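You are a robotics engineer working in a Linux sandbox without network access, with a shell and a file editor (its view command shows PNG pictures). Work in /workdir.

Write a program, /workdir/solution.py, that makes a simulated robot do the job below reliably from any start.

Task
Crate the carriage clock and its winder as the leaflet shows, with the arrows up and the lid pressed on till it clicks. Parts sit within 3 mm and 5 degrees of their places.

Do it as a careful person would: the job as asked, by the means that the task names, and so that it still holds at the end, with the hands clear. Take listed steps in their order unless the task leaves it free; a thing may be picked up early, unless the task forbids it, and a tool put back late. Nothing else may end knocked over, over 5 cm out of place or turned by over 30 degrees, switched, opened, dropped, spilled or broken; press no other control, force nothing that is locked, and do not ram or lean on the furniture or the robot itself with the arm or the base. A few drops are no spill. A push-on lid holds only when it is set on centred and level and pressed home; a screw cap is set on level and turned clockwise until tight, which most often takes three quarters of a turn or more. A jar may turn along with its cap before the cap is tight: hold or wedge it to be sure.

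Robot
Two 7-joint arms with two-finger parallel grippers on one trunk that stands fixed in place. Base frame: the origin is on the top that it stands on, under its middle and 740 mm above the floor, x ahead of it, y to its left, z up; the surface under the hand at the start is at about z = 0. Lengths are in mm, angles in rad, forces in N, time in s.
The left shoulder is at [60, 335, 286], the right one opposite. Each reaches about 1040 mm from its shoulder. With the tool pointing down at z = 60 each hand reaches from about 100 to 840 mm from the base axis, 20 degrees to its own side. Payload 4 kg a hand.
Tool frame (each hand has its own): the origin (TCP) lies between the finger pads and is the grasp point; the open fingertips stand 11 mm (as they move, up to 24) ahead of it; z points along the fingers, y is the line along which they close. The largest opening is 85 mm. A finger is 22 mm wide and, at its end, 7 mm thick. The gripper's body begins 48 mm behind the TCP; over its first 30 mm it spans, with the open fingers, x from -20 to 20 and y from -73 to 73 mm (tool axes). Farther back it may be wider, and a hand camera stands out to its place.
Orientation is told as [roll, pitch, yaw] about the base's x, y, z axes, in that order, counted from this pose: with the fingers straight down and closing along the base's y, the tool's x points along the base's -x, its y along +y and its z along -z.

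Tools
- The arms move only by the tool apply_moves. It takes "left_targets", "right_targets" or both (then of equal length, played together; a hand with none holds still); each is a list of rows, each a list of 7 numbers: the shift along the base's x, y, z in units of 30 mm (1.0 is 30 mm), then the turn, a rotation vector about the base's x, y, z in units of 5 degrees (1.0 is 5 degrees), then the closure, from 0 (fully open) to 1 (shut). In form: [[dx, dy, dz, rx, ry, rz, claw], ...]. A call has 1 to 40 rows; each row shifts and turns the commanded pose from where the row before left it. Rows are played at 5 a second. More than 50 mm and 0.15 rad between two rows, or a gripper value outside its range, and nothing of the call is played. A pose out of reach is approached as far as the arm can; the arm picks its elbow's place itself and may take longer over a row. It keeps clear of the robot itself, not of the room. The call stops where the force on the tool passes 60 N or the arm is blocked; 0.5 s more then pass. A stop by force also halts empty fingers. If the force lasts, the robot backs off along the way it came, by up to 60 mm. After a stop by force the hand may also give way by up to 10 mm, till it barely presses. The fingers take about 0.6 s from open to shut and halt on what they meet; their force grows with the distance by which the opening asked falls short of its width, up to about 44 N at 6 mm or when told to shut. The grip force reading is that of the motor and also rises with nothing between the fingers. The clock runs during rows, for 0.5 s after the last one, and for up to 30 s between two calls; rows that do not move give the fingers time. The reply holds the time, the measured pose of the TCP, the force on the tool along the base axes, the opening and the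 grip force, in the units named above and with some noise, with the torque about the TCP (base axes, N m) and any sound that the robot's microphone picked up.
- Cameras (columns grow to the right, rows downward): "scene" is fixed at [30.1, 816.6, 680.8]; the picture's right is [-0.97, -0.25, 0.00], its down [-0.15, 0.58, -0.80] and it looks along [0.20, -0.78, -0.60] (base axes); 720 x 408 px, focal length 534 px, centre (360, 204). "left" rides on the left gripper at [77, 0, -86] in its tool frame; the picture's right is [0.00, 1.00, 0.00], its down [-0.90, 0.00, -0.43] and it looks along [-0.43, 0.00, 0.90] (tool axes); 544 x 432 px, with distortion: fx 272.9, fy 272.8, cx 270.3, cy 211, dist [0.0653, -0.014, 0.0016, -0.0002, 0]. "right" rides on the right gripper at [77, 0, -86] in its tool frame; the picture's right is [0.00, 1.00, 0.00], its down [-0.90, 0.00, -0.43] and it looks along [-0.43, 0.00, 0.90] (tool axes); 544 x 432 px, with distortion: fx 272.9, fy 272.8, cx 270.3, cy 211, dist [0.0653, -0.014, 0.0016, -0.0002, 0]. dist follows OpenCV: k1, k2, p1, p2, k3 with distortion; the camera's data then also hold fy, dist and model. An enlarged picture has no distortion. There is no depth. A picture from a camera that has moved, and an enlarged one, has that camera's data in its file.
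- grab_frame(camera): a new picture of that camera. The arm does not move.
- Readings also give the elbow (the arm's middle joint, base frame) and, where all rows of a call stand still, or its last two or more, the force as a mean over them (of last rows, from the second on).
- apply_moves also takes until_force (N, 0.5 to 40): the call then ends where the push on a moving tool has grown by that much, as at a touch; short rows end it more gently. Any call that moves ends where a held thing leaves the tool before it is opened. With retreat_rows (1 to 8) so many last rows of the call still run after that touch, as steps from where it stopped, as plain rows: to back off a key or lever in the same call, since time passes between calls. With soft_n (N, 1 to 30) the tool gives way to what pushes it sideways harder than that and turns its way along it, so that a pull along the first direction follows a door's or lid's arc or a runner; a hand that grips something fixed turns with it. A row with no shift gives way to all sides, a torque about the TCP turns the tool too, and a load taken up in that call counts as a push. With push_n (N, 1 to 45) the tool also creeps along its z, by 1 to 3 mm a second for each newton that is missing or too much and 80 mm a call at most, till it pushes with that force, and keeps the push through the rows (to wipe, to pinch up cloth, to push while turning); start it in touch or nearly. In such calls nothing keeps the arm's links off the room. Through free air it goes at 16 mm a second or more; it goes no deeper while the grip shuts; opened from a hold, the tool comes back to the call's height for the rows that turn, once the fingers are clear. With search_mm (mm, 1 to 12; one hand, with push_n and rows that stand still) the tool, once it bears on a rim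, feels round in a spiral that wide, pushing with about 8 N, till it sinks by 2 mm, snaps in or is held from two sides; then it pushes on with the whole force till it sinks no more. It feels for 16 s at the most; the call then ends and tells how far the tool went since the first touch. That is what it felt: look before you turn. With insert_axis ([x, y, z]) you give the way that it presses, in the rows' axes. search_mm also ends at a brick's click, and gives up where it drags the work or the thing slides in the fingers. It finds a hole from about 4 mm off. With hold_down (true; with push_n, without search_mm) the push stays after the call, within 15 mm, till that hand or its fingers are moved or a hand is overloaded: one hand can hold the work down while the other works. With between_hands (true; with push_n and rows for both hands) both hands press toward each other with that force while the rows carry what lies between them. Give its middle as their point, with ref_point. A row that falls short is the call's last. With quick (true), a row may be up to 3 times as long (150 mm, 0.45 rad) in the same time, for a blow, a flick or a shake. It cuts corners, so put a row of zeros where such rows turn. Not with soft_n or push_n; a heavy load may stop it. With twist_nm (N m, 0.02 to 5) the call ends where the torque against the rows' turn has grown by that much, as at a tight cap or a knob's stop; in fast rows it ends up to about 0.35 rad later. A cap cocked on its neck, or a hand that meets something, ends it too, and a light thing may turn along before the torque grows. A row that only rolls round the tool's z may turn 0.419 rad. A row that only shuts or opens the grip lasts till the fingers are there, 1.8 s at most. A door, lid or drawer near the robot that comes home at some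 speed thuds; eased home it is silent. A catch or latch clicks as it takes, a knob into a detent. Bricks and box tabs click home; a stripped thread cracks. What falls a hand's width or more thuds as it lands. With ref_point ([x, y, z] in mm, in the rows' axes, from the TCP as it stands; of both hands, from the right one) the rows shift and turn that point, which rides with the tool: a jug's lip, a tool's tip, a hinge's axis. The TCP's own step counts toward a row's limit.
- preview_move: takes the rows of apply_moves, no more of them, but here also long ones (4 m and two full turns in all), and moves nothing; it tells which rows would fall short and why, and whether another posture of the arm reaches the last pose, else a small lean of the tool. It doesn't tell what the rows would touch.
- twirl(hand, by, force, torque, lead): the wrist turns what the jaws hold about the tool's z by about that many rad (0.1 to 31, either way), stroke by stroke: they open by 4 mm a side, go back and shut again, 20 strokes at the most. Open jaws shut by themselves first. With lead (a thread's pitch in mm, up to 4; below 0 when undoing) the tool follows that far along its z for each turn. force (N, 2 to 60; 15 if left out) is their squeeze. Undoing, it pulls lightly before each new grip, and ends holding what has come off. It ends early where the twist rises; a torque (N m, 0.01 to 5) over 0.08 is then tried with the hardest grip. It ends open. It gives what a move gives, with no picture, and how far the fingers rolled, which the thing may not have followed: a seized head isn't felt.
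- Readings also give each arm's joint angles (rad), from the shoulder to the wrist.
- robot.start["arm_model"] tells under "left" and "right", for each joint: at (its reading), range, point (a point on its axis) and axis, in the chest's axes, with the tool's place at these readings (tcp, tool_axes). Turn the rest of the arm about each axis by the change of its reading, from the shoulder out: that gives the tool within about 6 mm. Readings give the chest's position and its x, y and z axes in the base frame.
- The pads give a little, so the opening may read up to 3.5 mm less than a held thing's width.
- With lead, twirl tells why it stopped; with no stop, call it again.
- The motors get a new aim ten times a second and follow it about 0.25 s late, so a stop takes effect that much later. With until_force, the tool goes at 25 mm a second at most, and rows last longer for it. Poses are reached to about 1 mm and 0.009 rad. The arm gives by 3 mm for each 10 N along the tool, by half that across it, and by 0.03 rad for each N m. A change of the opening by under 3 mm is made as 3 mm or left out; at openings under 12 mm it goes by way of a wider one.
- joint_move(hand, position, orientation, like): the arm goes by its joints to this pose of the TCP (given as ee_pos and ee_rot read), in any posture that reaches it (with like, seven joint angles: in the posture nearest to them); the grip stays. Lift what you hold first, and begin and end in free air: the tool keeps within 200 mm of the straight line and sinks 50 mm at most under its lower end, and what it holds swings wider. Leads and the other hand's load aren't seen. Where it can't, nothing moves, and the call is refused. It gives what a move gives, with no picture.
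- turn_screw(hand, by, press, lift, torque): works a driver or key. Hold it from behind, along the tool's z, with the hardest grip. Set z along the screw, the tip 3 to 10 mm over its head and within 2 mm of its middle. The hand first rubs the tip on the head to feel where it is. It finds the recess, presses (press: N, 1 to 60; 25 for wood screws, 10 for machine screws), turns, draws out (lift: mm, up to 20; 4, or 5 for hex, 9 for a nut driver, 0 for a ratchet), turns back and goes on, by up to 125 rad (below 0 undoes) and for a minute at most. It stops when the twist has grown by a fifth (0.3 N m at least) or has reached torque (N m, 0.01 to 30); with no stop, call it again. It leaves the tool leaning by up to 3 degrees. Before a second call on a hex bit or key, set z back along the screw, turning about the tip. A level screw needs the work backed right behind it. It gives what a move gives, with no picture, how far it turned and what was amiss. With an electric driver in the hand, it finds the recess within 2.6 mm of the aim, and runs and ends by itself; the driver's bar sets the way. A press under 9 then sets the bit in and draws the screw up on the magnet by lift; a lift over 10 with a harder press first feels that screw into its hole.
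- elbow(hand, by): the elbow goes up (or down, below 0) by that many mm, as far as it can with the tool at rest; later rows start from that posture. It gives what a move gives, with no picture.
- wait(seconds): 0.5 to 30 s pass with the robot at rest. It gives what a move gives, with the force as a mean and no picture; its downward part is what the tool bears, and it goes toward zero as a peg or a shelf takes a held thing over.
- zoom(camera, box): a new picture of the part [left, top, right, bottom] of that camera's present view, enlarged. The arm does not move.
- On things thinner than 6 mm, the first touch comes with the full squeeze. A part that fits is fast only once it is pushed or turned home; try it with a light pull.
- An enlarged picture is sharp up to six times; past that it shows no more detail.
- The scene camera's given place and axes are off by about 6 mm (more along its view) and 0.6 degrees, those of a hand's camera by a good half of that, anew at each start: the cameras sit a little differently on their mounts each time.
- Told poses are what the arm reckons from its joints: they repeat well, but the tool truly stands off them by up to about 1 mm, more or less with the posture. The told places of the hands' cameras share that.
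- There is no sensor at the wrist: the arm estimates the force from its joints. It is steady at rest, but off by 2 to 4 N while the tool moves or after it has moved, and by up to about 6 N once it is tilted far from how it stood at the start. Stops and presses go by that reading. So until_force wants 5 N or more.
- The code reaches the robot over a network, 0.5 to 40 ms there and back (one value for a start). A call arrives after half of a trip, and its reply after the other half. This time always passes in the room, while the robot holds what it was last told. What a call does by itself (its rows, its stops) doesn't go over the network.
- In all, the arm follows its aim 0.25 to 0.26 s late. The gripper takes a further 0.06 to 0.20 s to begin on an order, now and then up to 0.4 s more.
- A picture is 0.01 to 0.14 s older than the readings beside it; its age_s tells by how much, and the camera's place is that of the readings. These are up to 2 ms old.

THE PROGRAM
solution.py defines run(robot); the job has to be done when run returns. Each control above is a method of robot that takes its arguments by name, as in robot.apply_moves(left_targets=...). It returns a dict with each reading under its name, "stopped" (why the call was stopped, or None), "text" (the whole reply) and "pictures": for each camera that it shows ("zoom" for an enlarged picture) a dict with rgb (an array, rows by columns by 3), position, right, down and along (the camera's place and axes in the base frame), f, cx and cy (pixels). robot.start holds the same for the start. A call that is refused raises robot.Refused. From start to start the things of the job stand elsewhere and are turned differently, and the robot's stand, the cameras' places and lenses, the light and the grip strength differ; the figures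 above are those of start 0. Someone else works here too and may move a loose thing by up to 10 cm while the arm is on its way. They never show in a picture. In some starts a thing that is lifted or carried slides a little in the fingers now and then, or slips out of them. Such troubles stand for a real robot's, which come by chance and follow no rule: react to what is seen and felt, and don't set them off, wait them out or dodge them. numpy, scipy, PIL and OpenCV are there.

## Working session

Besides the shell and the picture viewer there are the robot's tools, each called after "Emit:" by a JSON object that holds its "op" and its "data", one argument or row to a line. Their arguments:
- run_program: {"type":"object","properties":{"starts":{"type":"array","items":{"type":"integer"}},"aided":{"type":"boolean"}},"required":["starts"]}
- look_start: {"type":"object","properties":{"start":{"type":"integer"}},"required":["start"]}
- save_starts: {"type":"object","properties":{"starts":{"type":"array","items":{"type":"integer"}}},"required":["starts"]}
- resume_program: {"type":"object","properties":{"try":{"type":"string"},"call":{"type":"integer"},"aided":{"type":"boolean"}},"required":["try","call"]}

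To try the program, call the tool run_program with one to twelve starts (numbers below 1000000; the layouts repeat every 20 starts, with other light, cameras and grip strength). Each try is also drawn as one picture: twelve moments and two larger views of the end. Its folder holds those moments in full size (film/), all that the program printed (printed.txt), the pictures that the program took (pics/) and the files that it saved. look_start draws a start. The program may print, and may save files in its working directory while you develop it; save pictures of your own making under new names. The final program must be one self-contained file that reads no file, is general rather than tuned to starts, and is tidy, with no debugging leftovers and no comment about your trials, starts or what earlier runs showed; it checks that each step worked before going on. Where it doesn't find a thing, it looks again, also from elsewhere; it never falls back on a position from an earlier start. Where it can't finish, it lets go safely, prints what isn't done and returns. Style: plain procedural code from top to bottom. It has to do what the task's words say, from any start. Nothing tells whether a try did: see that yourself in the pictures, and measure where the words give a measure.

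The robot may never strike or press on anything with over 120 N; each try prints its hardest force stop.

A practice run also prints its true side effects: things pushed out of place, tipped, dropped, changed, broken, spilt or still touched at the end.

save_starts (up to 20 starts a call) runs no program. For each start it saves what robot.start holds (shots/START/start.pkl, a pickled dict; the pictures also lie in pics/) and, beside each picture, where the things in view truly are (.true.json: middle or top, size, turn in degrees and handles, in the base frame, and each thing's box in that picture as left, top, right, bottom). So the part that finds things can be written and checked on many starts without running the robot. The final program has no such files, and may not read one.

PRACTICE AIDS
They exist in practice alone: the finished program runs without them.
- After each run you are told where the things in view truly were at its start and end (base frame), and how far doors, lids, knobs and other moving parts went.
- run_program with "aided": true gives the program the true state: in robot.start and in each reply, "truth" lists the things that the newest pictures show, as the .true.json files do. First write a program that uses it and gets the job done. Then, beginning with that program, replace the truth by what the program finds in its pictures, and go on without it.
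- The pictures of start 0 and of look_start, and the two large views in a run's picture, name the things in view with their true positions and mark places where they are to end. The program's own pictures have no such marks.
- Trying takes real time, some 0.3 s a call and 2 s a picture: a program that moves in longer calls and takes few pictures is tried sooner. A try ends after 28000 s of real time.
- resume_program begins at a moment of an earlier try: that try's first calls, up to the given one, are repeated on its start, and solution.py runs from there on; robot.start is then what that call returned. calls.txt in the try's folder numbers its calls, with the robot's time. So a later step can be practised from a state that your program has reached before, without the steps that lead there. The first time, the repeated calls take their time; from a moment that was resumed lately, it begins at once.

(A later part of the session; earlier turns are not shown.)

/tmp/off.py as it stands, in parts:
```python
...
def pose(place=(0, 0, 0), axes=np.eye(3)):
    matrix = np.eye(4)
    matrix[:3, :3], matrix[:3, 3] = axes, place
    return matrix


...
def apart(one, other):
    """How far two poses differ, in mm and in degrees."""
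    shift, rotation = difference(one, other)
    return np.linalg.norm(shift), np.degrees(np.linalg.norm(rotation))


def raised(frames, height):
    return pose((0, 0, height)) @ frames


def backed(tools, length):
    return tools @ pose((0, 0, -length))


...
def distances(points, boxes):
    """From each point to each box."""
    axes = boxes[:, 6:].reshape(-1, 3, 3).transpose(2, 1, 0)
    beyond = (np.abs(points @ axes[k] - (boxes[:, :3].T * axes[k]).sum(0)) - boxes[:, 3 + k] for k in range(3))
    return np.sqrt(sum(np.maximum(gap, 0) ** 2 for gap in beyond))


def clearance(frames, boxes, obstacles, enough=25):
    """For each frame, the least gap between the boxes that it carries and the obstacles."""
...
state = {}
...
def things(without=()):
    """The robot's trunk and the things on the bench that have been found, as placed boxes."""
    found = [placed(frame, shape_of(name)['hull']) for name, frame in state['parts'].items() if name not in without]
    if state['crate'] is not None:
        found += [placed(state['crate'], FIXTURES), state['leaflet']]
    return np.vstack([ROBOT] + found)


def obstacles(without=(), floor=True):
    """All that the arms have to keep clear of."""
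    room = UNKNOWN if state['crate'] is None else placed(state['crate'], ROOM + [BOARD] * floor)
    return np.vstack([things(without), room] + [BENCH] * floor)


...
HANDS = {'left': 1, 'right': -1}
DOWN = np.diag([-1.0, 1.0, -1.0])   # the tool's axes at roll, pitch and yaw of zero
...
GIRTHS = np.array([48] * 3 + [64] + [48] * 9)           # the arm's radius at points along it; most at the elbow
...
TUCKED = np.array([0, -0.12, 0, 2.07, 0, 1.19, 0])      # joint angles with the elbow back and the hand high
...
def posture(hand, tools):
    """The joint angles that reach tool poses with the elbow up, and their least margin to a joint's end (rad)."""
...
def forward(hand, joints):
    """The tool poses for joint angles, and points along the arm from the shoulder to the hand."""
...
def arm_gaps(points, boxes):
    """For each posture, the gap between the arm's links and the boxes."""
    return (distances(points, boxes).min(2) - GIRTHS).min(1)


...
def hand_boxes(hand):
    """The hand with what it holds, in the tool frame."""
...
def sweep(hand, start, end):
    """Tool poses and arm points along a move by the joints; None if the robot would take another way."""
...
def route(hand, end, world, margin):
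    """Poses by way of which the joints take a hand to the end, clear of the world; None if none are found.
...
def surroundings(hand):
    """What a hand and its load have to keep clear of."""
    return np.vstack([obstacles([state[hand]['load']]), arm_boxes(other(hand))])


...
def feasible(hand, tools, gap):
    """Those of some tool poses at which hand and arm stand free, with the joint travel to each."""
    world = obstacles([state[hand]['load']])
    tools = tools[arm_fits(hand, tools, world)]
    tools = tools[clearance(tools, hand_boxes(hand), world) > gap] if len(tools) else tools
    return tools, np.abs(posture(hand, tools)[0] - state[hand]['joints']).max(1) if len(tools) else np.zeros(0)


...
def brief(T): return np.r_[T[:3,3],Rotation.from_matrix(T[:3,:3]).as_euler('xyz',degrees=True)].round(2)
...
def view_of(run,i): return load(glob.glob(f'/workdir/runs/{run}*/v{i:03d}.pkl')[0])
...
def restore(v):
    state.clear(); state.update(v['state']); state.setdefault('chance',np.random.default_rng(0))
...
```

Emit:
{"op": "run_program", "data": {
  "starts": [180,185,199,183,194,191,192,196,181,193,186,198]
}}

```text
start 180: the program ran to its end; ended at 721 s after 505 calls; force stops 0; side effects: none; picture: runs/048_start180/film.png
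truly, at the start (base frame, mm): foam bed middle [290.0, 240.0, 29.0], turned -90.0 degrees; carriage clock middle [430.0, 413.0, 50.0], turned 91.0 degrees; clock winder middle [200.0, 375.0, 43.0], turned -90.0 degrees; foam cap middle [152.0, 8.0, 26.0], turned 36.0 degrees; corner post middle [385.0, 200.0, 78.0], turned -90.0 degrees; corner post middle [385.0, 265.0, 78.0], turned -90.0 degrees; corner post middle [385.0, 330.0, 78.0], turned -90.0 degrees; corner post middle [385.0, 395.0, 78.0], turned -90.0 degrees; long panel middle [400.0, -180.0, 61.0], turned -90.0 degrees; short panel middle [400.0, -325.0, 61.0], turned -90.0 degrees; long panel middle [345.0, -180.0, 61.0], turned -90.0 degrees; short panel middle [345.0, -325.0, 61.0], turned -90.0 degrees; crate lid middle [225.0, -333.0, 31.0], turned -139.0 degrees; crate base middle [285.0, 30.0, 37.0], turned -90.0 degrees; crate job board middle [285.0, 30.0, 15.0], turned -90.0 degrees; crate leaflet middle [561.0, 32.0, 133.0], turned -92.0 degrees
truly, at the end (base frame, mm): foam bed middle [286.0, 30.0, 69.0], turned -90.0 degrees; carriage clock middle [286.0, 29.0, 100.0], turned -90.0 degrees; corner post middle [328.0, -42.0, 90.0], turned -90.0 degrees; corner post middle [328.0, 102.0, 90.0], turned -90.0 degrees; corner post middle [242.0, -42.0, 90.0], turned -180.0 degrees; corner post middle [242.0, 102.0, 90.0], turned -180.0 degrees; long panel middle [242.0, 30.0, 101.0], turned -90.0 degrees; short panel middle [286.0, -41.0, 101.0], turned 0.0 degrees; long panel middle [328.0, 31.0, 101.0], turned -90.0 degrees; crate lid middle [285.0, 30.0, 158.0], turned -90.0 degrees; orange t-shirt middle [271.0, -570.0, 32.0], its own corners (two of the hem, then the upper outer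 ends) [[186.0, -585.0, 2.0], [263.0, -567.0, 1.0], [319.0, -669.0, 1.0], [214.0, -497.0, 1.0]], the middle of its top edge [361.0, -598.0, 2.0], 20% lying open; towel middle [272.0, 686.0, 21.0], its own corners [[236.0, 659.0, 3.0], [321.0, 581.0, 3.0], [300.0, 843.0, 5.0], [138.0, 687.0, 4.0]], 30% lying open
The clock is crated and the lid is on.
bed:l bed:p winder:p clock:p cap:p p1:p p2:p p3:p p4:p far:p near:p left:p right:p lid:p t 721 pics 165 cpu 101

start 185: the program ran to its end; ended at 787 s after 560 calls; force stops 0; side effects: none; picture: runs/048_start185/film.png
truly, at the start (base frame, mm): foam bed middle [273.0, 256.0, 29.0], turned 50.0 degrees; carriage clock middle [329.0, 538.0, 20.0], turned -13.0 degrees; clock winder middle [200.0, 375.0, 43.0], turned -90.0 degrees; foam cap middle [95.0, 165.0, 20.0], turned 128.0 degrees; corner post middle [385.0, 200.0, 78.0], turned -90.0 degrees; corner post middle [385.0, 265.0, 78.0], turned -90.0 degrees; corner post middle [385.0, 330.0, 78.0], turned -90.0 degrees; corner post middle [385.0, 395.0, 78.0], turned -90.0 degrees; long panel middle [400.0, -180.0, 61.0], turned -90.0 degrees; short panel middle [400.0, -325.0, 61.0], turned -90.0 degrees; long panel middle [345.0, -180.0, 61.0], turned -90.0 degrees; short panel middle [345.0, -325.0, 61.0], turned -90.0 degrees; crate lid middle [214.0, -331.0, 31.0], turned -64.0 degrees; crate base middle [285.0, 30.0, 37.0], turned -90.0 degrees; crate leaflet middle [556.0, 33.0, 133.0], turned -91.0 degrees; crate job board middle [285.0, 30.0, 15.0], turned -90.0 degrees
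truly, at the end (base frame, mm): foam bed middle [285.0, 29.0, 69.0], turned -89.0 degrees; corner post middle [328.0, -42.0, 90.0], turned -90.0 degrees; corner post middle [328.0, 102.0, 90.0], turned -90.0 degrees; corner post middle [242.0, -42.0, 90.0], turned -90.0 degrees; corner post middle [242.0, 102.0, 90.0], turned -180.0 degrees; long panel middle [242.0, 29.0, 101.0], turned -90.0 degrees; short panel middle [284.0, -42.0, 101.0], turned 0.0 degrees; crate lid middle [285.0, 30.0, 158.0], turned -90.0 degrees; orange t-shirt middle [271.0, -570.0, 32.0], its own corners (two of the hem, then the upper outer ends) [[186.0, -585.0, 2.0], [263.0, -567.0, 1.0], [319.0, -669.0, 1.0], [214.0, -497.0, 1.0]], the middle of its top edge [361.0, -598.0, 2.0], 20% lying open; towel middle [272.0, 686.0, 21.0], its own corners [[236.0, 659.0, 3.0], [322.0, 582.0, 3.0], [300.0, 843.0, 5.0], [138.0, 687.0, 4.0]], 30% lying open
The clock is crated and the lid is on.
bed:p winder:p clock:l clock:l clock:p cap:p p1:p p2:p p3:p p4:p far:p near:p left:p right:p lid:p t 787 pics 171 cpu 33

start 199: the program ran to its end; ended at 678 s after 491 calls; force stops 0; side effects: none; picture: runs/048_start199/film.png
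truly, at the start (base frame, mm): foam bed middle [262.0, 233.0, 29.0], turned 29.0 degrees; carriage clock middle [466.0, 467.0, 43.0], turned -175.0 degrees; clock winder middle [200.0, 375.0, 43.0], turned -90.0 degrees; foam cap middle [103.0, 198.0, 21.0], turned 138.0 degrees; corner post middle [385.0, 200.0, 78.0], turned -90.0 degrees; corner post middle [385.0, 265.0, 78.0], turned -90.0 degrees; corner post middle [385.0, 330.0, 78.0], turned -90.0 degrees; corner post middle [385.0, 395.0, 78.0], turned -90.0 degrees; long panel middle [400.0, -180.0, 61.0], turned -90.0 degrees; short panel middle [400.0, -325.0, 61.0], turned -90.0 degrees; long panel middle [345.0, -180.0, 61.0], turned -90.0 degrees; short panel middle [345.0, -325.0, 61.0], turned -90.0 degrees; crate lid middle [204.0, -279.0, 31.0], turned 106.0 degrees; crate leaflet middle [562.0, 25.0, 133.0], turned -89.0 degrees; crate base middle [285.0, 30.0, 37.0], turned -90.0 degrees; orange t-shirt middle [271.0, -570.0, 32.0], its own corners (two of the hem, then the upper outer ends) [[186.0, -585.0, 2.0], [263.0, -567.0, 1.0], [319.0, -669.0, 1.0], [214.0, -497.0, 1.0]], the middle of its top edge [361.0, -598.0, 2.0], 20% lying open
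truly, at the end (base frame, mm): foam bed middle [285.0, 30.0, 69.0], turned -89.0 degrees; carriage clock middle [285.0, 30.0, 100.0], turned -89.0 degrees; corner post middle [328.0, -42.0, 90.0], turned -90.0 degrees; corner post middle [328.0, 102.0, 90.0], turned -90.0 degrees; corner post middle [242.0, -42.0, 90.0], turned -90.0 degrees; corner post middle [242.0, 102.0, 90.0], turned -180.0 degrees; long panel middle [242.0, 29.0, 101.0], turned -90.0 degrees; crate lid middle [285.0, 30.0, 158.0], turned 90.0 degrees; orange t-shirt middle [271.0, -570.0, 32.0], its own corners (two of the hem, then the upper outer ends) [[186.0, -585.0, 2.0], [263.0, -567.0, 1.0], [319.0, -669.0, 1.0], [214.0, -497.0, 1.0]], the middle of its top edge [361.0, -598.0, 2.0], 20% lying open; towel middle [272.0, 686.0, 21.0], its own corners [[236.0, 659.0, 3.0], [321.0, 581.0, 3.0], [300.0, 843.0, 5.0], [138.0, 687.0, 4.0]], 30% lying open
The clock is crated and the lid is on.
bed:p winder:p clock:p cap:p p1:p p2:p p3:p p4:p far:p near:p left:p right:p lid:p t 678 pics 156 cpu 23

start 183: the program ran to its end; ended at 735 s after 546 calls; force stops 0; side effects: none; picture: runs/048_start183/film.png
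truly, at the start (base frame, mm): foam bed middle [340.0, 240.0, 29.0], turned -90.0 degrees; carriage clock middle [551.0, 387.0, 20.0], turned -100.0 degrees; clock winder middle [250.0, 375.0, 43.0], turned -90.0 degrees; foam cap middle [164.0, 136.0, 22.0], turned -169.0 degrees; corner post middle [435.0, 200.0, 78.0], turned -90.0 degrees; corner post middle [435.0, 265.0, 78.0], turned -90.0 degrees; corner post middle [435.0, 330.0, 78.0], turned -90.0 degrees; corner post middle [435.0, 395.0, 78.0], turned -90.0 degrees; long panel middle [450.0, -180.0, 61.0], turned -90.0 degrees; short panel middle [450.0, -325.0, 61.0], turned -90.0 degrees; long panel middle [395.0, -180.0, 61.0], turned -90.0 degrees; short panel middle [395.0, -325.0, 61.0], turned -90.0 degrees; crate lid middle [278.0, -278.0, 31.0], turned 165.0 degrees; crate leaflet middle [616.0, -52.0, 133.0], turned -90.0 degrees; crate base middle [335.0, 30.0, 37.0], turned -90.0 degrees; crate job board middle [335.0, 30.0, 15.0], turned -90.0 degrees
truly, at the end (base frame, mm): foam bed middle [336.0, 31.0, 69.0], turned -89.0 degrees; carriage clock middle [335.0, 31.0, 100.0], turned -89.0 degrees; clock winder middle [336.0, -16.0, 89.0], turned -90.0 degrees; foam cap middle [336.0, 32.0, 135.0], turned 91.0 degrees; corner post middle [378.0, -42.0, 90.0], turned -91.0 degrees; corner post middle [378.0, 102.0, 90.0], turned -90.0 degrees; corner post middle [292.0, -42.0, 90.0], turned -180.0 degrees; corner post middle [292.0, 102.0, 90.0], turned 180.0 degrees; long panel middle [293.0, 30.0, 101.0], turned -90.0 degrees; long panel middle [378.0, 30.0, 101.0], turned -90.0 degrees; crate lid middle [335.0, 30.0, 158.0], turned -90.0 degrees; orange t-shirt middle [321.0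, -570.0, 32.0], its own corners (two of the hem, then the upper outer ends) [[236.0, -585.0, 2.0], [313.0, -567.0, 1.0], [369.0, -669.0, 1.0], [264.0, -497.0, 1.0]], the middle of its top edge [411.0, -598.0, 2.0], 20% lying open; towel middle [322.0, 686.0, 21.0], its own corners [[286.0, 659.0, 3.0], [371.0, 581.0, 3.0], [350.0, 843.0, 5.0], [188.0, 687.0, 4.0]], 30% lying open
The clock is crated and the lid is on.
bed:p winder:p clock:l clock:l clock:p cap:p p1:p p2:p p3:p p4:p far:p near:p left:p right:p lid:p t 736 pics 168 cpu 30

start 194: the program ran to its end; ended at 796 s after 570 calls; force stops 0; side effects: none; picture: runs/048_start194/film.png
truly, at the start (base frame, mm): foam bed middle [327.0, 207.0, 29.0], turned 0.0 degrees; carriage clock middle [548.0, 304.0, 20.0], turned 77.0 degrees; clock winder middle [250.0, 325.0, 43.0], turned -90.0 degrees; foam cap middle [190.0, 130.0, 26.0], turned -70.0 degrees; corner post middle [435.0, 150.0, 78.0], turned -90.0 degrees; corner post middle [435.0, 215.0, 78.0], turned -90.0 degrees; corner post middle [435.0, 280.0, 78.0], turned -90.0 degrees; corner post middle [435.0, 345.0, 78.0], turned -90.0 degrees; long panel middle [450.0, -230.0, 61.0], turned -90.0 degrees; short panel middle [450.0, -375.0, 61.0], turned -90.0 degrees; long panel middle [395.0, -230.0, 61.0], turned -90.0 degrees; short panel middle [395.0, -375.0, 61.0], turned -90.0 degrees; crate lid middle [231.0, -350.0, 31.0], turned -16.0 degrees; crate leaflet middle [608.0, 32.0, 133.0], turned -91.0 degrees; crate base middle [335.0, -20.0, 37.0], turned -90.0 degrees; crate job board middle [335.0, -20.0, 15.0], turned -90.0 degrees
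truly, at the end (base frame, mm): foam bed middle [334.0, -20.0, 69.0], turned -90.0 degrees; carriage clock middle [334.0, -21.0, 100.0], turned -90.0 degrees; corner post middle [378.0, -92.0, 90.0], turned -90.0 degrees; corner post middle [378.0, 52.0, 90.0], turned -91.0 degrees; corner post middle [292.0, -92.0, 90.0], turned -90.0 degrees; corner post middle [292.0, 52.0, 90.0], turned -180.0 degrees; long panel middle [292.0, -20.0, 101.0], turned -90.0 degrees; crate lid middle [335.0, -20.0, 158.0], turned 90.0 degrees; orange t-shirt middle [321.0, -621.0, 32.0], its own corners (two of the hem, then the upper outer ends) [[236.0, -635.0, 2.0], [313.0, -617.0, 1.0], [369.0, -719.0, 1.0], [264.0, -547.0, 1.0]], the middle of its top edge [411.0, -649.0, 2.0], 20% lying open; towel middle [322.0, 636.0, 21.0], its own corners [[286.0, 609.0, 3.0], [372.0, 531.0, 3.0], [351.0, 792.0, 5.0], [188.0, 637.0, 4.0]], 30% lying open
The clock is crated and the lid is on.
bed:p winder:p clock:l clock:l clock:p cap:p p1:p p2:p p3:p p4:l p4:p far:p near:p left:p right:p lid:p t 796 pics 179 cpu 39

start 191: the program ran to its end; ended at 656 s after 491 calls; force stops 0; side effects: none; picture: runs/048_start191/film.png
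truly, at the start (base frame, mm): foam bed middle [474.0, 111.0, 29.0], turned -93.0 degrees; carriage clock middle [372.0, 599.0, 44.0], turned -110.0 degrees; clock winder middle [250.0, 475.0, 43.0], turned -90.0 degrees; foam cap middle [172.0, 246.0, 24.0], turned 14.0 degrees; corner post middle [435.0, 300.0, 78.0], turned -90.0 degrees; corner post middle [435.0, 365.0, 78.0], turned -90.0 degrees; corner post middle [435.0, 430.0, 78.0], turned -90.0 degrees; corner post middle [435.0, 495.0, 78.0], turned -90.0 degrees; long panel middle [450.0, -80.0, 61.0], turned -90.0 degrees; short panel middle [450.0, -225.0, 61.0], turned -90.0 degrees; long panel middle [395.0, -80.0, 61.0], turned -90.0 degrees; short panel middle [395.0, -225.0, 61.0], turned -90.0 degrees; crate lid middle [245.0, -223.0, 31.0], turned 141.0 degrees; crate leaflet middle [615.0, 130.0, 133.0], turned -90.0 degrees; crate base middle [335.0, 130.0, 37.0], turned -90.0 degrees; crate job board middle [335.0, 130.0, 15.0], turned -90.0 degrees
truly, at the end (base frame, mm): foam bed middle [335.0, 130.0, 69.0], turned -90.0 degrees; carriage clock middle [336.0, 129.0, 100.0], turned -90.0 degrees; corner post middle [378.0, 58.0, 90.0], turned -90.0 degrees; corner post middle [378.0, 202.0, 90.0], turned -90.0 degrees; corner post middle [292.0, 58.0, 90.0], turned -180.0 degrees; corner post middle [292.0, 202.0, 90.0], turned -180.0 degrees; long panel middle [292.0, 130.0, 101.0], turned -90.0 degrees; short panel middle [335.0, 58.0, 101.0], turned 0.0 degrees; crate lid middle [335.0, 130.0, 158.0], turned 90.0 degrees; orange t-shirt middle [321.0, -470.0, 32.0], its own corners (two of the hem, then the upper outer ends) [[236.0, -485.0, 2.0], [313.0, -467.0, 1.0], [369.0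, -569.0, 1.0], [264.0, -397.0, 1.0]], the middle of its top edge [411.0, -498.0, 2.0], 20% lying open; towel middle [322.0, 786.0, 21.0], its own corners [[286.0, 759.0, 3.0], [371.0, 681.0, 3.0], [350.0, 943.0, 5.0], [188.0, 787.0, 4.0]], 30% lying open
The clock is crated and the lid is on.
bed:p winder:p clock:a clock:p cap:p p1:p p2:p p3:p p4:p far:p near:p left:p right:p lid:p t 656 pics 157 cpu 21

start 192: the program ran to its end; ended at 675 s after 493 calls; force stops 0; side effects: none; picture: runs/048_start192/film.png
truly, at the start (base frame, mm): foam bed middle [329.0, 155.0, 29.0], turned 150.0 degrees; carriage clock middle [389.0, 397.0, 50.0], turned 5.0 degrees; clock winder middle [250.0, 325.0, 43.0], turned -90.0 degrees; foam cap middle [184.0, 188.0, 26.0], turned 16.0 degrees; corner post middle [435.0, 150.0, 78.0], turned -90.0 degrees; corner post middle [435.0, 215.0, 78.0], turned -90.0 degrees; corner post middle [435.0, 280.0, 78.0], turned -90.0 degrees; corner post middle [435.0, 345.0, 78.0], turned -90.0 degrees; long panel middle [450.0, -230.0, 61.0], turned -90.0 degrees; short panel middle [450.0, -375.0, 61.0], turned -90.0 degrees; long panel middle [395.0, -230.0, 61.0], turned -90.0 degrees; short panel middle [395.0, -375.0, 61.0], turned -90.0 degrees; crate lid middle [268.0, -306.0, 31.0], turned -168.0 degrees; crate base middle [335.0, -20.0, 37.0], turned -90.0 degrees; crate leaflet middle [615.0, -20.0, 133.0], turned -90.0 degrees; crate job board middle [335.0, -20.0, 15.0], turned -90.0 degrees
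truly, at the end (base frame, mm): foam bed middle [335.0, -20.0, 69.0], turned -89.0 degrees; carriage clock middle [334.0, -21.0, 100.0], turned -89.0 degrees; corner post middle [378.0, -92.0, 90.0], turned -90.0 degrees; corner post middle [378.0, 52.0, 90.0], turned -90.0 degrees; corner post middle [292.0, -92.0, 90.0], turned -180.0 degrees; corner post middle [292.0, 52.0, 90.0], turned 180.0 degrees; long panel middle [292.0, -20.0, 101.0], turned -90.0 degrees; short panel middle [336.0, -92.0, 101.0], turned 0.0 degrees; crate lid middle [335.0, -20.0, 158.0], turned -90.0 degrees; orange t-shirt middle [321.0, -620.0, 32.0], its own corners (two of the hem, then the upper outer ends) [[236.0, -635.0, 2.0], [313.0, -617.0, 1.0], [369.0, -719.0, 1.0], [264.0, -547.0, 1.0]], the middle of its top edge [411.0, -648.0, 2.0], 20% lying open; towel middle [322.0, 636.0, 21.0], its own corners [[286.0, 609.0, 3.0], [371.0, 531.0, 3.0], [350.0, 793.0, 5.0], [188.0, 637.0, 4.0]], 30% lying open
The clock is crated and the lid is on.
bed:p winder:p clock:p cap:p p1:p p2:p p3:p p4:p far:p near:p left:p right:p lid:p t 675 pics 154 cpu 22

start 196: the program ran to its end; ended at 618 s after 485 calls; force stops 0; side effects: none; picture: runs/048_start196/film.png
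truly, at the start (base frame, mm): foam bed middle [314.0, 161.0, 29.0], turned -17.0 degrees; carriage clock middle [487.0, 286.0, 50.0], turned -112.0 degrees; clock winder middle [250.0, 325.0, 43.0], turned -90.0 degrees; foam cap middle [185.0, -97.0, 26.0], turned -155.0 degrees; corner post middle [435.0, 150.0, 78.0], turned -90.0 degrees; corner post middle [435.0, 215.0, 78.0], turned -90.0 degrees; corner post middle [435.0, 280.0, 78.0], turned -90.0 degrees; corner post middle [435.0, 345.0, 78.0], turned -90.0 degrees; long panel middle [450.0, -230.0, 61.0], turned -90.0 degrees; short panel middle [450.0, -375.0, 61.0], turned -90.0 degrees; long panel middle [395.0, -230.0, 61.0], turned -90.0 degrees; short panel middle [395.0, -375.0, 61.0], turned -90.0 degrees; crate lid middle [230.0, -304.0, 31.0], turned 175.0 degrees; crate leaflet middle [613.0, -1.0, 133.0], turned -90.0 degrees; crate base middle [335.0, -20.0, 37.0], turned -90.0 degrees; crate job board middle [335.0, -20.0, 15.0], turned -90.0 degrees
truly, at the end (base frame, mm): carriage clock middle [336.0, -20.0, 100.0], turned -90.0 degrees; corner post middle [378.0, -92.0, 90.0], turned -90.0 degrees; corner post middle [378.0, 52.0, 90.0], turned -90.0 degrees; corner post middle [292.0, -92.0, 90.0], turned -180.0 degrees; corner post middle [292.0, 52.0, 90.0], turned 180.0 degrees; long panel middle [293.0, -20.0, 101.0], turned -90.0 degrees; short panel middle [335.0, 51.0, 101.0], turned 0.0 degrees; crate lid middle [335.0, -20.0, 158.0], turned -90.0 degrees; orange t-shirt middle [321.0, -621.0, 32.0], its own corners (two of the hem, then the upper outer ends) [[236.0, -635.0, 2.0], [313.0, -617.0, 1.0], [369.0, -719.0, 1.0], [264.0, -547.0, 1.0]], the middle of its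 top edge [411.0, -649.0, 2.0], 20% lying open
The clock is crated and the lid is on.
bed:p winder:p clock:p cap:p p1:p p2:p p3:p p4:p far:p near:p left:p right:p lid:p t 618 pics 154 cpu 21

start 181: the program ran to its end; ended at 641 s after 491 calls; force stops 0; side effects: none; picture: runs/048_start181/film.png
truly, at the start (base frame, mm): foam bed middle [306.0, -12.0, 29.0], turned -125.0 degrees; carriage clock middle [431.0, 213.0, 50.0], turned -34.0 degrees; foam cap middle [148.0, -35.0, 20.0], turned -34.0 degrees; corner post middle [435.0, -50.0, 78.0], turned -90.0 degrees; corner post middle [435.0, 15.0, 78.0], turned -90.0 degrees; corner post middle [435.0, 80.0, 78.0], turned -90.0 degrees; corner post middle [435.0, 145.0, 78.0], turned -90.0 degrees; long panel middle [450.0, -430.0, 61.0], turned -90.0 degrees; short panel middle [450.0, -575.0, 61.0], turned -90.0 degrees; long panel middle [395.0, -430.0, 61.0], turned -90.0 degrees; short panel middle [395.0, -575.0, 61.0], turned -90.0 degrees; crate lid middle [218.0, -487.0, 31.0], turned 48.0 degrees; crate leaflet middle [614.0, -219.0, 133.0], turned -89.0 degrees; crate base middle [335.0, -220.0, 37.0], turned -90.0 degrees; orange t-shirt middle [321.0, -820.0, 32.0], its own corners (two of the hem, then the upper outer ends) [[236.0, -835.0, 2.0], [313.0, -817.0, 1.0], [369.0, -919.0, 1.0], [264.0, -747.0, 1.0]], the middle of its top edge [411.0, -848.0, 2.0], 20% lying open; crate job board middle [335.0, -220.0, 15.0], turned -90.0 degrees
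truly, at the end (base frame, mm): carriage clock middle [336.0, -221.0, 100.0], turned -89.0 degrees; corner post middle [378.0, -292.0, 90.0], turned 180.0 degrees; corner post middle [378.0, -148.0, 90.0], turned -180.0 degrees; corner post middle [292.0, -292.0, 90.0], turned -180.0 degrees; corner post middle [292.0, -148.0, 90.0], turned -90.0 degrees; long panel middle [292.0, -219.0, 101.0], turned -90.0 degrees; short panel middle [335.0, -291.0, 101.0], turned 180.0 degrees; crate lid middle [335.0, -220.0, 158.0], turned 90.0 degrees; towel middle [322.0, 436.0, 21.0], its own corners [[286.0, 409.0, 3.0], [371.0, 331.0, 3.0], [350.0, 593.0, 5.0], [188.0, 437.0, 4.0]], 30% lying open; orange t-shirt middle [321.0, -820.0, 32.0], its own corners (two of the hem, then the upper outer ends) [[236.0, -835.0, 2.0], [313.0, -817.0, 1.0], [369.0, -919.0, 1.0], [264.0, -747.0, 1.0]], the middle of its top edge [411.0, -848.0, 2.0], 20% lying open
The clock is crated and the lid is on.
bed:p winder:p clock:p cap:p p1:p p2:p p3:p p4:p far:p near:p left:p right:p lid:p t 641 pics 156 cpu 22

start 193: the program ran to its end; ended at 670 s after 477 calls; force stops 0; side effects: none; picture: runs/048_start193/film.png
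truly, at the start (base frame, mm): foam bed middle [459.0, 39.0, 29.0], turned 89.0 degrees; carriage clock middle [388.0, 240.0, 50.0], turned 90.0 degrees; clock winder middle [250.0, 325.0, 43.0], turned -90.0 degrees; foam cap middle [160.0, -2.0, 20.0], turned 91.0 degrees; corner post middle [435.0, 150.0, 78.0], turned -90.0 degrees; corner post middle [435.0, 215.0, 78.0], turned -90.0 degrees; corner post middle [435.0, 280.0, 78.0], turned -90.0 degrees; corner post middle [435.0, 345.0, 78.0], turned -90.0 degrees; long panel middle [450.0, -230.0, 61.0], turned -90.0 degrees; short panel middle [450.0, -375.0, 61.0], turned -90.0 degrees; long panel middle [395.0, -230.0, 61.0], turned -90.0 degrees; short panel middle [395.0, -375.0, 61.0], turned -90.0 degrees; crate lid middle [257.0, -328.0, 31.0], turned -42.0 degrees; crate leaflet middle [615.0, -20.0, 133.0], turned -90.0 degrees; crate base middle [335.0, -20.0, 37.0], turned -90.0 degrees; crate job board middle [335.0, -20.0, 15.0], turned -90.0 degrees
truly, at the end (base frame, mm): foam bed middle [335.0, -20.0, 69.0], turned -90.0 degrees; carriage clock middle [334.0, -20.0, 100.0], turned -90.0 degrees; corner post middle [378.0, -92.0, 90.0], turned -90.0 degrees; corner post middle [378.0, 52.0, 90.0], turned -90.0 degrees; corner post middle [292.0, -92.0, 90.0], turned -90.0 degrees; corner post middle [292.0, 52.0, 90.0], turned 180.0 degrees; long panel middle [292.0, -21.0, 101.0], turned -90.0 degrees; long panel middle [378.0, -21.0, 101.0], turned -90.0 degrees; short panel middle [335.0, 52.0, 101.0], turned 0.0 degrees; crate lid middle [335.0, -20.0, 158.0], turned -90.0 degrees; orange t-shirt middle [321.0, -620.0, 32.0], its own corners (two of the hem, then the upper outer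 ends) [[236.0, -635.0, 2.0], [313.0, -617.0, 1.0], [369.0, -719.0, 1.0], [264.0, -547.0, 1.0]], the middle of its top edge [411.0, -648.0, 2.0], 20% lying open; towel middle [322.0, 636.0, 21.0], its own corners [[286.0, 609.0, 3.0], [371.0, 531.0, 3.0], [350.0, 793.0, 5.0], [188.0, 637.0, 4.0]], 30% lying open
The clock is crated and the lid is on.
bed:p winder:p clock:p cap:p p1:p p2:p p3:p p4:p far:p near:p left:p right:p lid:p t 670 pics 156 cpu 24

start 186: the program ran to its end; ended at 742 s after 546 calls; force stops 0; side effects: none; picture: runs/048_start186/film.png
truly, at the start (base frame, mm): foam bed middle [305.0, 332.0, 29.0], turned -88.0 degrees; carriage clock middle [255.0, 629.0, 20.0], turned -155.0 degrees; clock winder middle [200.0, 475.0, 43.0], turned -90.0 degrees; foam cap middle [109.0, 111.0, 20.0], turned 85.0 degrees; corner post middle [385.0, 300.0, 78.0], turned -90.0 degrees; corner post middle [385.0, 365.0, 78.0], turned -90.0 degrees; corner post middle [385.0, 430.0, 78.0], turned -90.0 degrees; corner post middle [385.0, 495.0, 78.0], turned -90.0 degrees; long panel middle [400.0, -80.0, 61.0], turned -90.0 degrees; short panel middle [400.0, -225.0, 61.0], turned -90.0 degrees; long panel middle [345.0, -80.0, 61.0], turned -90.0 degrees; short panel middle [345.0, -225.0, 61.0], turned -90.0 degrees; crate lid middle [141.0, -185.0, 31.0], turned -165.0 degrees; crate base middle [285.0, 130.0, 37.0], turned -90.0 degrees; crate leaflet middle [556.0, 143.0, 133.0], turned -91.0 degrees; crate job board middle [285.0, 130.0, 15.0], turned -90.0 degrees
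truly, at the end (base frame, mm): foam bed middle [285.0, 129.0, 69.0], turned -90.0 degrees; carriage clock middle [285.0, 129.0, 100.0], turned -89.0 degrees; clock winder middle [285.0, 83.0, 89.0], turned -90.0 degrees; foam cap middle [285.0, 129.0, 135.0], turned 91.0 degrees; corner post middle [328.0, 58.0, 90.0], turned -90.0 degrees; corner post middle [328.0, 202.0, 90.0], turned -90.0 degrees; corner post middle [242.0, 58.0, 90.0], turned -179.0 degrees; corner post middle [242.0, 202.0, 90.0], turned 180.0 degrees; long panel middle [242.0, 129.0, 101.0], turned -90.0 degrees; short panel middle [286.0, 59.0, 101.0], turned 0.0 degrees; long panel middle [329.0, 129.0, 101.0], turned -90.0 degrees; crate lid middle [285.0, 130.0, 158.0], turned -90.0 degrees; orange t-shirt middle [271.0, -471.0, 32.0], its own corners (two of the hem, then the upper outer ends) [[186.0, -485.0, 2.0], [263.0, -467.0, 1.0], [319.0, -569.0, 1.0], [214.0, -397.0, 1.0]], the middle of its top edge [361.0, -499.0, 2.0], 20% lying open; towel middle [273.0, 786.0, 21.0], its own corners [[236.0, 759.0, 3.0], [322.0, 681.0, 3.0], [301.0, 942.0, 5.0], [138.0, 787.0, 4.0]], 30% lying open
The clock is crated and the lid is on.
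bed:p winder:p clock:l clock:l clock:p cap:p p1:p p2:p p3:p p4:p far:p near:p left:p right:p lid:p t 742 pics 168 cpu 31

start 198: the program ran to its end; ended at 716 s after 536 calls; force stops 0; side effects: none; picture: runs/048_start198/film.png
truly, at the start (base frame, mm): foam bed middle [340.0, 390.0, 29.0], turned -90.0 degrees; carriage clock middle [434.0, 681.0, 20.0], turned -154.0 degrees; clock winder middle [250.0, 525.0, 43.0], turned -90.0 degrees; foam cap middle [212.0, 239.0, 26.0], turned -111.0 degrees; corner post middle [435.0, 350.0, 78.0], turned -90.0 degrees; corner post middle [435.0, 415.0, 78.0], turned -90.0 degrees; corner post middle [435.0, 480.0, 78.0], turned -90.0 degrees; corner post middle [435.0, 545.0, 78.0], turned -90.0 degrees; long panel middle [450.0, -30.0, 61.0], turned -90.0 degrees; short panel middle [450.0, -175.0, 61.0], turned -90.0 degrees; long panel middle [395.0, -30.0, 61.0], turned -90.0 degrees; short panel middle [395.0, -175.0, 61.0], turned -90.0 degrees; crate lid middle [213.0, -148.0, 31.0], turned -46.0 degrees; crate base middle [335.0, 180.0, 37.0], turned -90.0 degrees; crate job board middle [335.0, 180.0, 15.0], turned -90.0 degrees; crate leaflet middle [613.0, 168.0, 133.0], turned -89.0 degrees
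truly, at the end (base frame, mm): foam bed middle [336.0, 179.0, 69.0], turned -89.0 degrees; carriage clock middle [336.0, 179.0, 100.0], turned -89.0 degrees; corner post middle [378.0, 108.0, 90.0], turned 180.0 degrees; corner post middle [378.0, 252.0, 90.0], turned -90.0 degrees; corner post middle [292.0, 108.0, 90.0], turned 180.0 degrees; corner post middle [292.0, 252.0, 90.0], turned 179.0 degrees; long panel middle [292.0, 180.0, 101.0], turned -90.0 degrees; short panel middle [335.0, 108.0, 101.0], turned 0.0 degrees; crate lid middle [335.0, 180.0, 158.0], turned -90.0 degrees; orange t-shirt middle [321.0, -420.0, 32.0], its own corners (two of the hem, then the upper outer ends) [[236.0, -435.0, 2.0], [313.0, -417.0, 1.0], [369.0, -519.0, 1.0], [264.0, -347.0, 1.0]], the middle of its top edge [411.0, -448.0, 2.0], 20% lying open; towel middle [322.0, 836.0, 21.0], its own corners [[286.0, 809.0, 3.0], [371.0, 731.0, 3.0], [350.0, 993.0, 5.0], [188.0, 837.0, 4.0]], 30% lying open
The clock is crated and the lid is on.
bed:p winder:p clock:l clock:l clock:p cap:p p1:p p2:p p3:p p4:p far:p near:p left:p right:p lid:p t 716 pics 171 cpu 34
```

```bash
cd /workdir; dev/odd 048 4 | grep -v "^048" | sort | uniq -c | sort -rn | head -20; grep -h "[0-9]\.[0-9]s *$" runs/048_start180/log.txt | sed 's/  */ /g' | cut -c1-140 | head -12; grep -c "leant" runs/048*/log.txt | grep -v ":0"
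```

```text
      2 [42 70] travel FAILED 
      1 [99 152] move_part clock ==> again 
      1 [94 154] travel FAILED 
      1 [94 154] REFUSED joint_move it found no way there; nothing moved
      1 [83 111] slides_in -> False 
      1 [82 111] apply r [ 46.9 0.2 140.7] F [1.9, -1.3, 1.9] o 24.1 {'until_force': 8} STOP ["stopped in row 11 (right hand): the force on the tool changed b
      1 [80 127] apply r [ 53.6 2.7 139.4] F [-0.9, -0.4, 1.0] o 25.6 {'until_force': 8} STOP ["stopped in row 11 (right hand): the force on the tool changed 
      1 [542 733] apply l [ 0.9 -0.1 182.1] F [-4.1, 2.0, 24.2] o 22.0 {'push_n': 25} ['head pan, tilt: [0.243, 1.147]', 'heard: snap']
      1 [487 635] apply r [ 4.1 -0.8 181.4] F [-9.6, -14.9, 38.8] o 22.1 {'push_n': 42} ['heard: snap']
      1 [42 70] pick -> False 
      1 [41 69] refit #5 see_part v[14] UNSEEN sup [0.0, 0.0, 0.07, 0.12] n 190 d [0. 0.] [-209.1 6.3 29.2 -0.1 0.2 -0.1] 
      1 [349 494] refit #114 inspect v[103, 104] UNSEEN sup [0.05, 0.28, 0.35, 0.61] n 568 d [0. 0.] [-142.2 25.7 73.6 -0.1 0.4 -63.9] 
      1 [349 494] inspect -> False 
      1 [341 482] travel FAILED 
      1 [341 482] joint l [-142.2 25.3 185.9] F [0.8, 1.8, 1.2] o 9.9 STOP ['stopped (left hand): the held thing left the tool; 
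      1 [220 324] slides_in -> False 
      1 [219 324] apply r [-72.2 45.4 167.8] F [-0.4, -0.2, 0.0] o 20.0 {'until_force': 8} STOP ["stopped in row 10 (right hand): the force on the tool change
      1 [162 270] apply r [176.2 -35.6 80.6] F [1.2, 0.7, 0.6] o 62.0 {'until_force': 8} STOP ["stopped in row 9 (right hand): the force on the tool changed b
      1 [153 238] apply l [-387.6 0.3 57.8] F [-1.0, 2.9, -3.8] o 62.4 {'until_force': 8} STOP ['head pan, tilt: [0.243, 1.147]', "stopped in row 9 (left hand
      1 [132 186] travel FAILED 
[25 44] search (118, 58, 30) v[8, 9] 1.04 [-209.85 6.04 29.67 -0.23 0.03 -0.26] 1.8s
[25 44] inspect -> True 2.1s
[42 70] travel FAILED 1.1s
[42 70] travel FAILED 1.0s
[42 70] inspect -> False 16.6s
[48 110] travel FAILED 1.0s
[48 110] travel FAILED 1.1s
[48 110] travel FAILED 1.2s
[50 122] travel FAILED 1.2s
[50 122] travel FAILED 1.2s
[50 122] inspect -> False 17.1s
[57 164] search (118, 58, 30) v[19, 20] 1.05 [-211.44 -88.34 30.18 -0.13 -0.43 5.5 ] 1.8s
```

```bash
cd /workdir; dev/lg 048_start180 "plan foam bed" 75 1 | sed 's/refit #[0-9]* //; s/ n [0-9]* d \[[^]]*\]//; s/ F \[[^]]*\]//' | cut -c1-130 | uniq -c -f2 | head -52; grep -l "42 70\]" runs/048*/log.txt; grep -l "REFUSED" runs/048*/log.txt
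```

```text
      1 [25 44] plan foam bed n 83 final True right w 58 o 80.0 slant 0/0 goal [0 0 69 0 0 0.] 
      1 [26 52] joint l [-525.9 -136 278.2] o 85.0 
      1 [27 53] apply r [585.6 -137.5 278.] o 80.3 
      1 [28 57] joint r [380.3 61.4 226.5] o 80.0 
      1 [29 60] joint r [0 -0.2 107.7] o 80.0 
      1 [32 60] fit #3 see_site v[10, 11, 12] sup 0.92 [1.09 1.24 0.29 0.02 0 -0.11] 
      1 [33 62] joint r [-104.1 -44.3 192.7] o 80.0 
      1 [34 64] joint r [-209.8 6.5 98.9] o 80.0 
      1 [35 64] see_part v[13] sup [1.0] [-209.1 6.3 29.2 -0.1 0.2 -0.1] 
      1 [36 65] apply r [-208.4 6.4 76.7] o 80.0 
      1 [37 66] apply r [-209.7 6.2 75.1] o 80.0 
      1 [38 67] apply r [-208.7 6.9 75.9] o 80.0 
      1 [39 68] apply r [-208.6 6.3 76.] o 80.0 
      1 [40 69] apply r [-209.4 6.1 76.1] o 80.0 
      1 [41 69] see_part v[14] UNSEEN sup [0.0, 0.0, 0.07, 0.12] [-209.1 6.3 29.2 -0.1 0.2 -0.1] 
      1 [42 70] apply r [-208.4 5.6 98.6] o 80.0 
      1 [42 70] pick -> False 
      1 [42 70] move_part foam bed ==> lost 
      2 [42 70] travel FAILED 
      1 [42 70] travel FAILED 1.1s
      1 [42 70] travel FAILED 1.0s
     20 [42 70] travel FAILED 
      1 [42 70] inspect -> False 16.6s
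     32 [42 70] travel FAILED 
runs/048_start180/log.txt
runs/048_start198/log.txt
runs/048_start180/log.txt
runs/048_start192/log.txt
runs/048_start196/log.txt
```

```bash
cd /workdir; dev/lg 048_start180 "pick -> False" 400 1 | sed 's/refit #[0-9]* //; s/ n [0-9]* d \[[^]]*\]//; s/ F \[[^]]*\]//; s/ [0-9.]*s *$//; s/ *$//' | cut -c1-130 | uniq -c | head -30; for r in 192 196; do grep -B3 -A4 REFUSED runs/048_start$r/log.txt | sed 's/  */ /g; s/ F \[[^]]*\]//' | cut -c1-130; done;  cat > /tmp/q.py <<'E'
exec(open('/tmp/off.py').read())
v=view_of('048_start180',14); restore(v)
for h in HANDS: print(h,state[h]['joints'],brief(state[h]['at']),state['busy'])
T=backed(state['right']['at'],23); j,m=posture('right',T[None]); print(j,m)
pts=forward('right',j)[1]; d=distances(pts,obstacles())[0]; print((d.min(1)-GIRTHS).round(),d.argmin(1),len(obstacles()),len(things()))
E
python3 /tmp/q.py
```

```text
      1 [42 70] pick -> False
      1 [42 70] move_part foam bed ==> lost
     24 [42 70] travel FAILED
      1 [42 70] inspect -> False
     32 [42 70] travel FAILED
      1 [43 103] joint l [-381 99.5 314.7] o 85.0
      1 [44 103] search (118, 58, 30) v[15] 0.35 [-602.7 1.47 18.74 5.79 -1.36 -156.45]
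      1 [44 103] travel FAILED
      1 [45 103] REFUSED joint_move it found no way there; nothing moved
      6 [45 103] travel FAILED
      1 [46 108] joint l [-502.4 34.2 346.8] o 85.0
      1 [47 110] joint l [-602.4 1 322.3] o 85.0
      1 [48 110] search (118, 58, 30) v[16] 0.27 [-611.05 -0.64 24.91 15.68 3.07 -158.81]
     12 [48 110] travel FAILED
      1 [49 122] joint l [-459.4 -44.3 314.1] o 85.0
      1 [50 122] search (118, 58, 30) v[17] 0.80 [-210.43 -87.85 30.09 -0.18 -0.36 5.64]
     24 [50 122] travel FAILED
      1 [50 122] inspect -> False
     15 [50 122] travel FAILED
      1 [51 151] joint r [-134.3 -21.6 183.4] o 80.0
      1 [52 153] joint r [-160.9 -185.9 310.7] o 80.0
      1 [53 153] search (118, 58, 30) v[18] 0.85 [-210.28 -88.49 31.1 -0.2 -2.18 4.96]
      1 [54 159] joint r [-151 -74.3 205.6] o 80.0
      1 [56 164] joint r [-223.5 -75.1 216.7] o 80.0
      1 [57 164] search (118, 58, 30) v[19, 20] 1.05 [-211.44 -88.34 30.18 -0.13 -0.43 5.5]
      1 [57 164] fit #9 right_way_round v[19, 20] sup 1.00 [-211.37 -88.56 29.99 -0.11 -0.32 5.4]
      1 [57 164] inspect -> True
      1 [57 164] plan foam bed n 66 final True right w 58 o 80.0 slant 0/0 goal [0 0 69 0 0 0.]
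      1 [58 170] joint r [0.1 0.5 108.5] o 80.3
      1 [61 170] fit #10 see_site v[21, 22, 23] sup 0.94 [0.99 1.2 0.16 -0.03 -0 -0.1]
[92 154] apply r [ 46.9 1.2 168. ] o 31.9 
[93 154] refit #23 see_part v[28] sup [0.79, 0.84, 0.77, 0.77] n 71 d [1.3 1.6] [48.7 0.3 87.9 -0.8 -1.3 -0.7] 
[93 154] move_part winder ==> placed 
[94 154] REFUSED joint_move it found no way there; nothing moved
[94 154] travel FAILED 
[95 157] joint r [-355.8 -34.4 182.8] o 31.9 
[97 160] joint r [300.6 173.9 237.2] o 31.9 
[98 165] joint r [ 535.3 -188.9 277.8] o 31.9 
[129 184] refit #47 see_part v[40] sup [0.81, 0.93] n 180 d [1.2 2.5] [ 0.2 2.4 98.4 2.3 0.6 0. ] 
[129 184] move_part clock ==> placed 1.4s
[130 186] joint l [ 71.2 -137.1 183.5] o 70.4 
[132 186] REFUSED joint_move it found no way there; nothing moved
[132 186] travel FAILED 
[133 188] joint l [ 24.8 -207.7 215.8] o 70.4 
[134 191] joint l [ 90.8 -251.8 186.4] o 70.4 
[135 192] joint l [ 124.4 -233. 140.1] o 70.4 
left [-1.13 -0.12  0.07  2.07  0.01  1.19  0.47] [ 147.3   555.8   277.8  -179.89    0.     41.29] right
right [ 1.17  0.93 -0.03  1.14  0.02  1.07  0.38] [ 289.8   239.8    76.1  -179.48   -0.29   89.99] right
[[ 1.18  0.91  0.    1.12 -0.01  1.12  0.39]] [0.82]
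[ 83. 105. 113. 125. 139. 142. 150. 161. 161. 154. 143. 141. 108.] [ 0  4  4 64 64 64 64 64  1  1  1  1 15] 75 63
```

```bash
cd /workdir; cat > /tmp/q.py <<'E'
exec(open('/tmp/off.py').read())
for g in (48,64):
  for i in (14,15):
    GIRTHS[3]=g
    v=view_of('048_start180',i); restore(v)
    if i==14:
        T=backed(state['right']['at'],23); state['right'].update(at=T,joints=posture('right',T[None])[0][0])
    hand='right'; roll=state[hand]['joints'][6]
    tools = forward(hand, TUCKED + [(-heading, 0, 0, 0, 0, 0, roll) for heading in (1.2, 0.9, 0.6, 0.3, 0)])[0]
    F=feasible(hand,tools,20)[0]
    print(g,i,len(F),[sum(route(hand,t,surroundings(hand),m) is not None for _ in range(3)) for t in F for m in (15,7)])
GIRTHS[3]=64
for h in np.arange(1.2,-1.3,-0.3):
    row=[]
    for z in (100,150,200,250):
        r=np.hypot(290-60,240+330)
        for rr in (r,r-100,r-200,r-300):
            T=pose((60+rr*np.cos(h),-330+rr*np.sin(h),z),DOWN)[None]; j,m=posture('right',T); row.append(int(arm_gaps(forward('right',j)[1],obstacles())[0]))
    print(round(h,1),row)
E
python3 /tmp/q.py
```

```text
48 14 5 [3, 3, 3, 3, 3, 3, 3, 3, 3, 3]
48 15 5 [0, 0, 0, 0, 0, 0, 0, 0, 0, 0]
64 14 5 [3, 3, 3, 3, 3, 3, 3, 3, 3, 3]
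64 15 5 [0, 0, 0, 0, 0, 0, 0, 0, 0, 0]
1.2 [83, 84, 89, 90, 82, 86, 92, 91, 83, 87, 96, 91, 56, 82, 98, 91]
0.9 [62, 60, 85, 94, 56, 58, 82, 101, 47, 40, 66, 105, 24, 13, 37, 76]
0.6 [-22, 9, 43, 81, 10, 16, 39, 84, 12, 2, 25, 70, 9, -10, 0, 39]
0.3 [-10, -18, 14, 57, -10, -9, 13, 61, -10, -20, 3, 47, -10, -37, -19, 14]
-0.0 [-37, -25, 5, 50, -37, -20, 6, 54, -37, -20, 0, 41, -37, -24, -22, 13]
-0.3 [-10, -18, 15, 58, -10, -9, 13, 62, -10, -13, 3, 48, -10, -24, -12, 18]
-0.6 [33, 9, 44, 82, 20, 16, 40, 85, 12, 2, 25, 70, 10, -10, 0, 39]
-0.9 [-48, 8, 85, 94, -48, 8, 83, 101, -48, 8, 66, 105, -48, 8, 38, 76]
-1.2 [-48, -48, 25, 96, -48, -48, 25, 101, -48, -48, 25, 105, -48, -48, 25, 107]
```

```bash
cd /workdir; cat > /tmp/q.py <<'E'
exec(open('/tmp/off.py').read())
v=view_of('048_start180',15); restore(v); hand='right'; arm=state[hand]
print(arm['joints'],brief(arm['at']),state['left']['joints'],state['busy'],list(state['parts']))
W=surroundings(hand); B=hand_boxes(hand)
T,P=forward(hand,arm['joints'][None]); print(brief(T[0]),apart(T[0],arm['at']),clearance(np.array([arm['at'],T[0]]),B,W),arm_gaps(P,W),arm_gaps(P,obstacles()))
for up in (30,60,100,150):
    U=raised(arm['at'],up)[None]; j,m=posture(hand,U); leg=sweep(hand,arm['joints'],j[0]); print(up,j,m,leg and (clearance(leg[0],B,W).round(),arm_gaps(leg[1],W).round()))
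E
python3 /tmp/q.py; dev/lg 048_start180 "plan foam bed" 22 1 | grep -n "joint l" | cut -c1-100;  dev/lg 048_start198 "." 400 1 | grep -B2 -A3 "FAILED" | cut -c1-120 | head
```

```text
[ 1.17  0.9  -0.03  1.13  0.02  1.11  0.37] [289.6  239.1   98.6  179.83  -0.29  89.99] [-0.59 -0.07 -0.05  1.97 -0.34  1.1   1.19] right ['winder', 'post 1', 'post 2', 'post 3', 'post 4', 'far panel', 'near panel', 'left panel', 'right panel', 'base', 'clock', 'foam cap', 'lid']
[291.25 238.6   98.47 179.82  -0.29  90.05] (np.float64(1.7263299541223391), np.float64(0.06692463778618575)) [8.21 6.59] [70.83] [82.21]
30 [[1.19 0.87 0.   1.09 0.   1.17 0.38]] [0.81] (array([ 7.,  7., 10., 18.]), array([71., 71., 71., 71.]))
60 [[1.19 0.84 0.   1.05 0.   1.25 0.38]] [0.79] (array([ 7.,  7., 12., 24., 25., 25.]), array([71., 71., 70., 70., 70., 71.]))
100 [[1.19 0.81 0.   0.98 0.   1.35 0.38]] [0.69] (array([ 7.,  6., 10., 21., 25., 25., 19., 19., 20., 21.]), array([71., 70., 69., 68., 68., 68., 69., 69., 70., 71.]))
150 [[1.19 0.79 0.   0.86 0.   1.49 0.38]] [0.55] (array([ 7.,  6., 10., 22., 25., 25., 16., 15., 15., 16., 16., 18., 19., 21.]), array([71., 69., 68., 66., 66., 65., 65., 64., 65., 66., 67., 69., 64., 55.]))
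2:[26 52] joint l [-525.9 -136 278.2] F [2.5, 0.0, -1.9] o 85.0 
```

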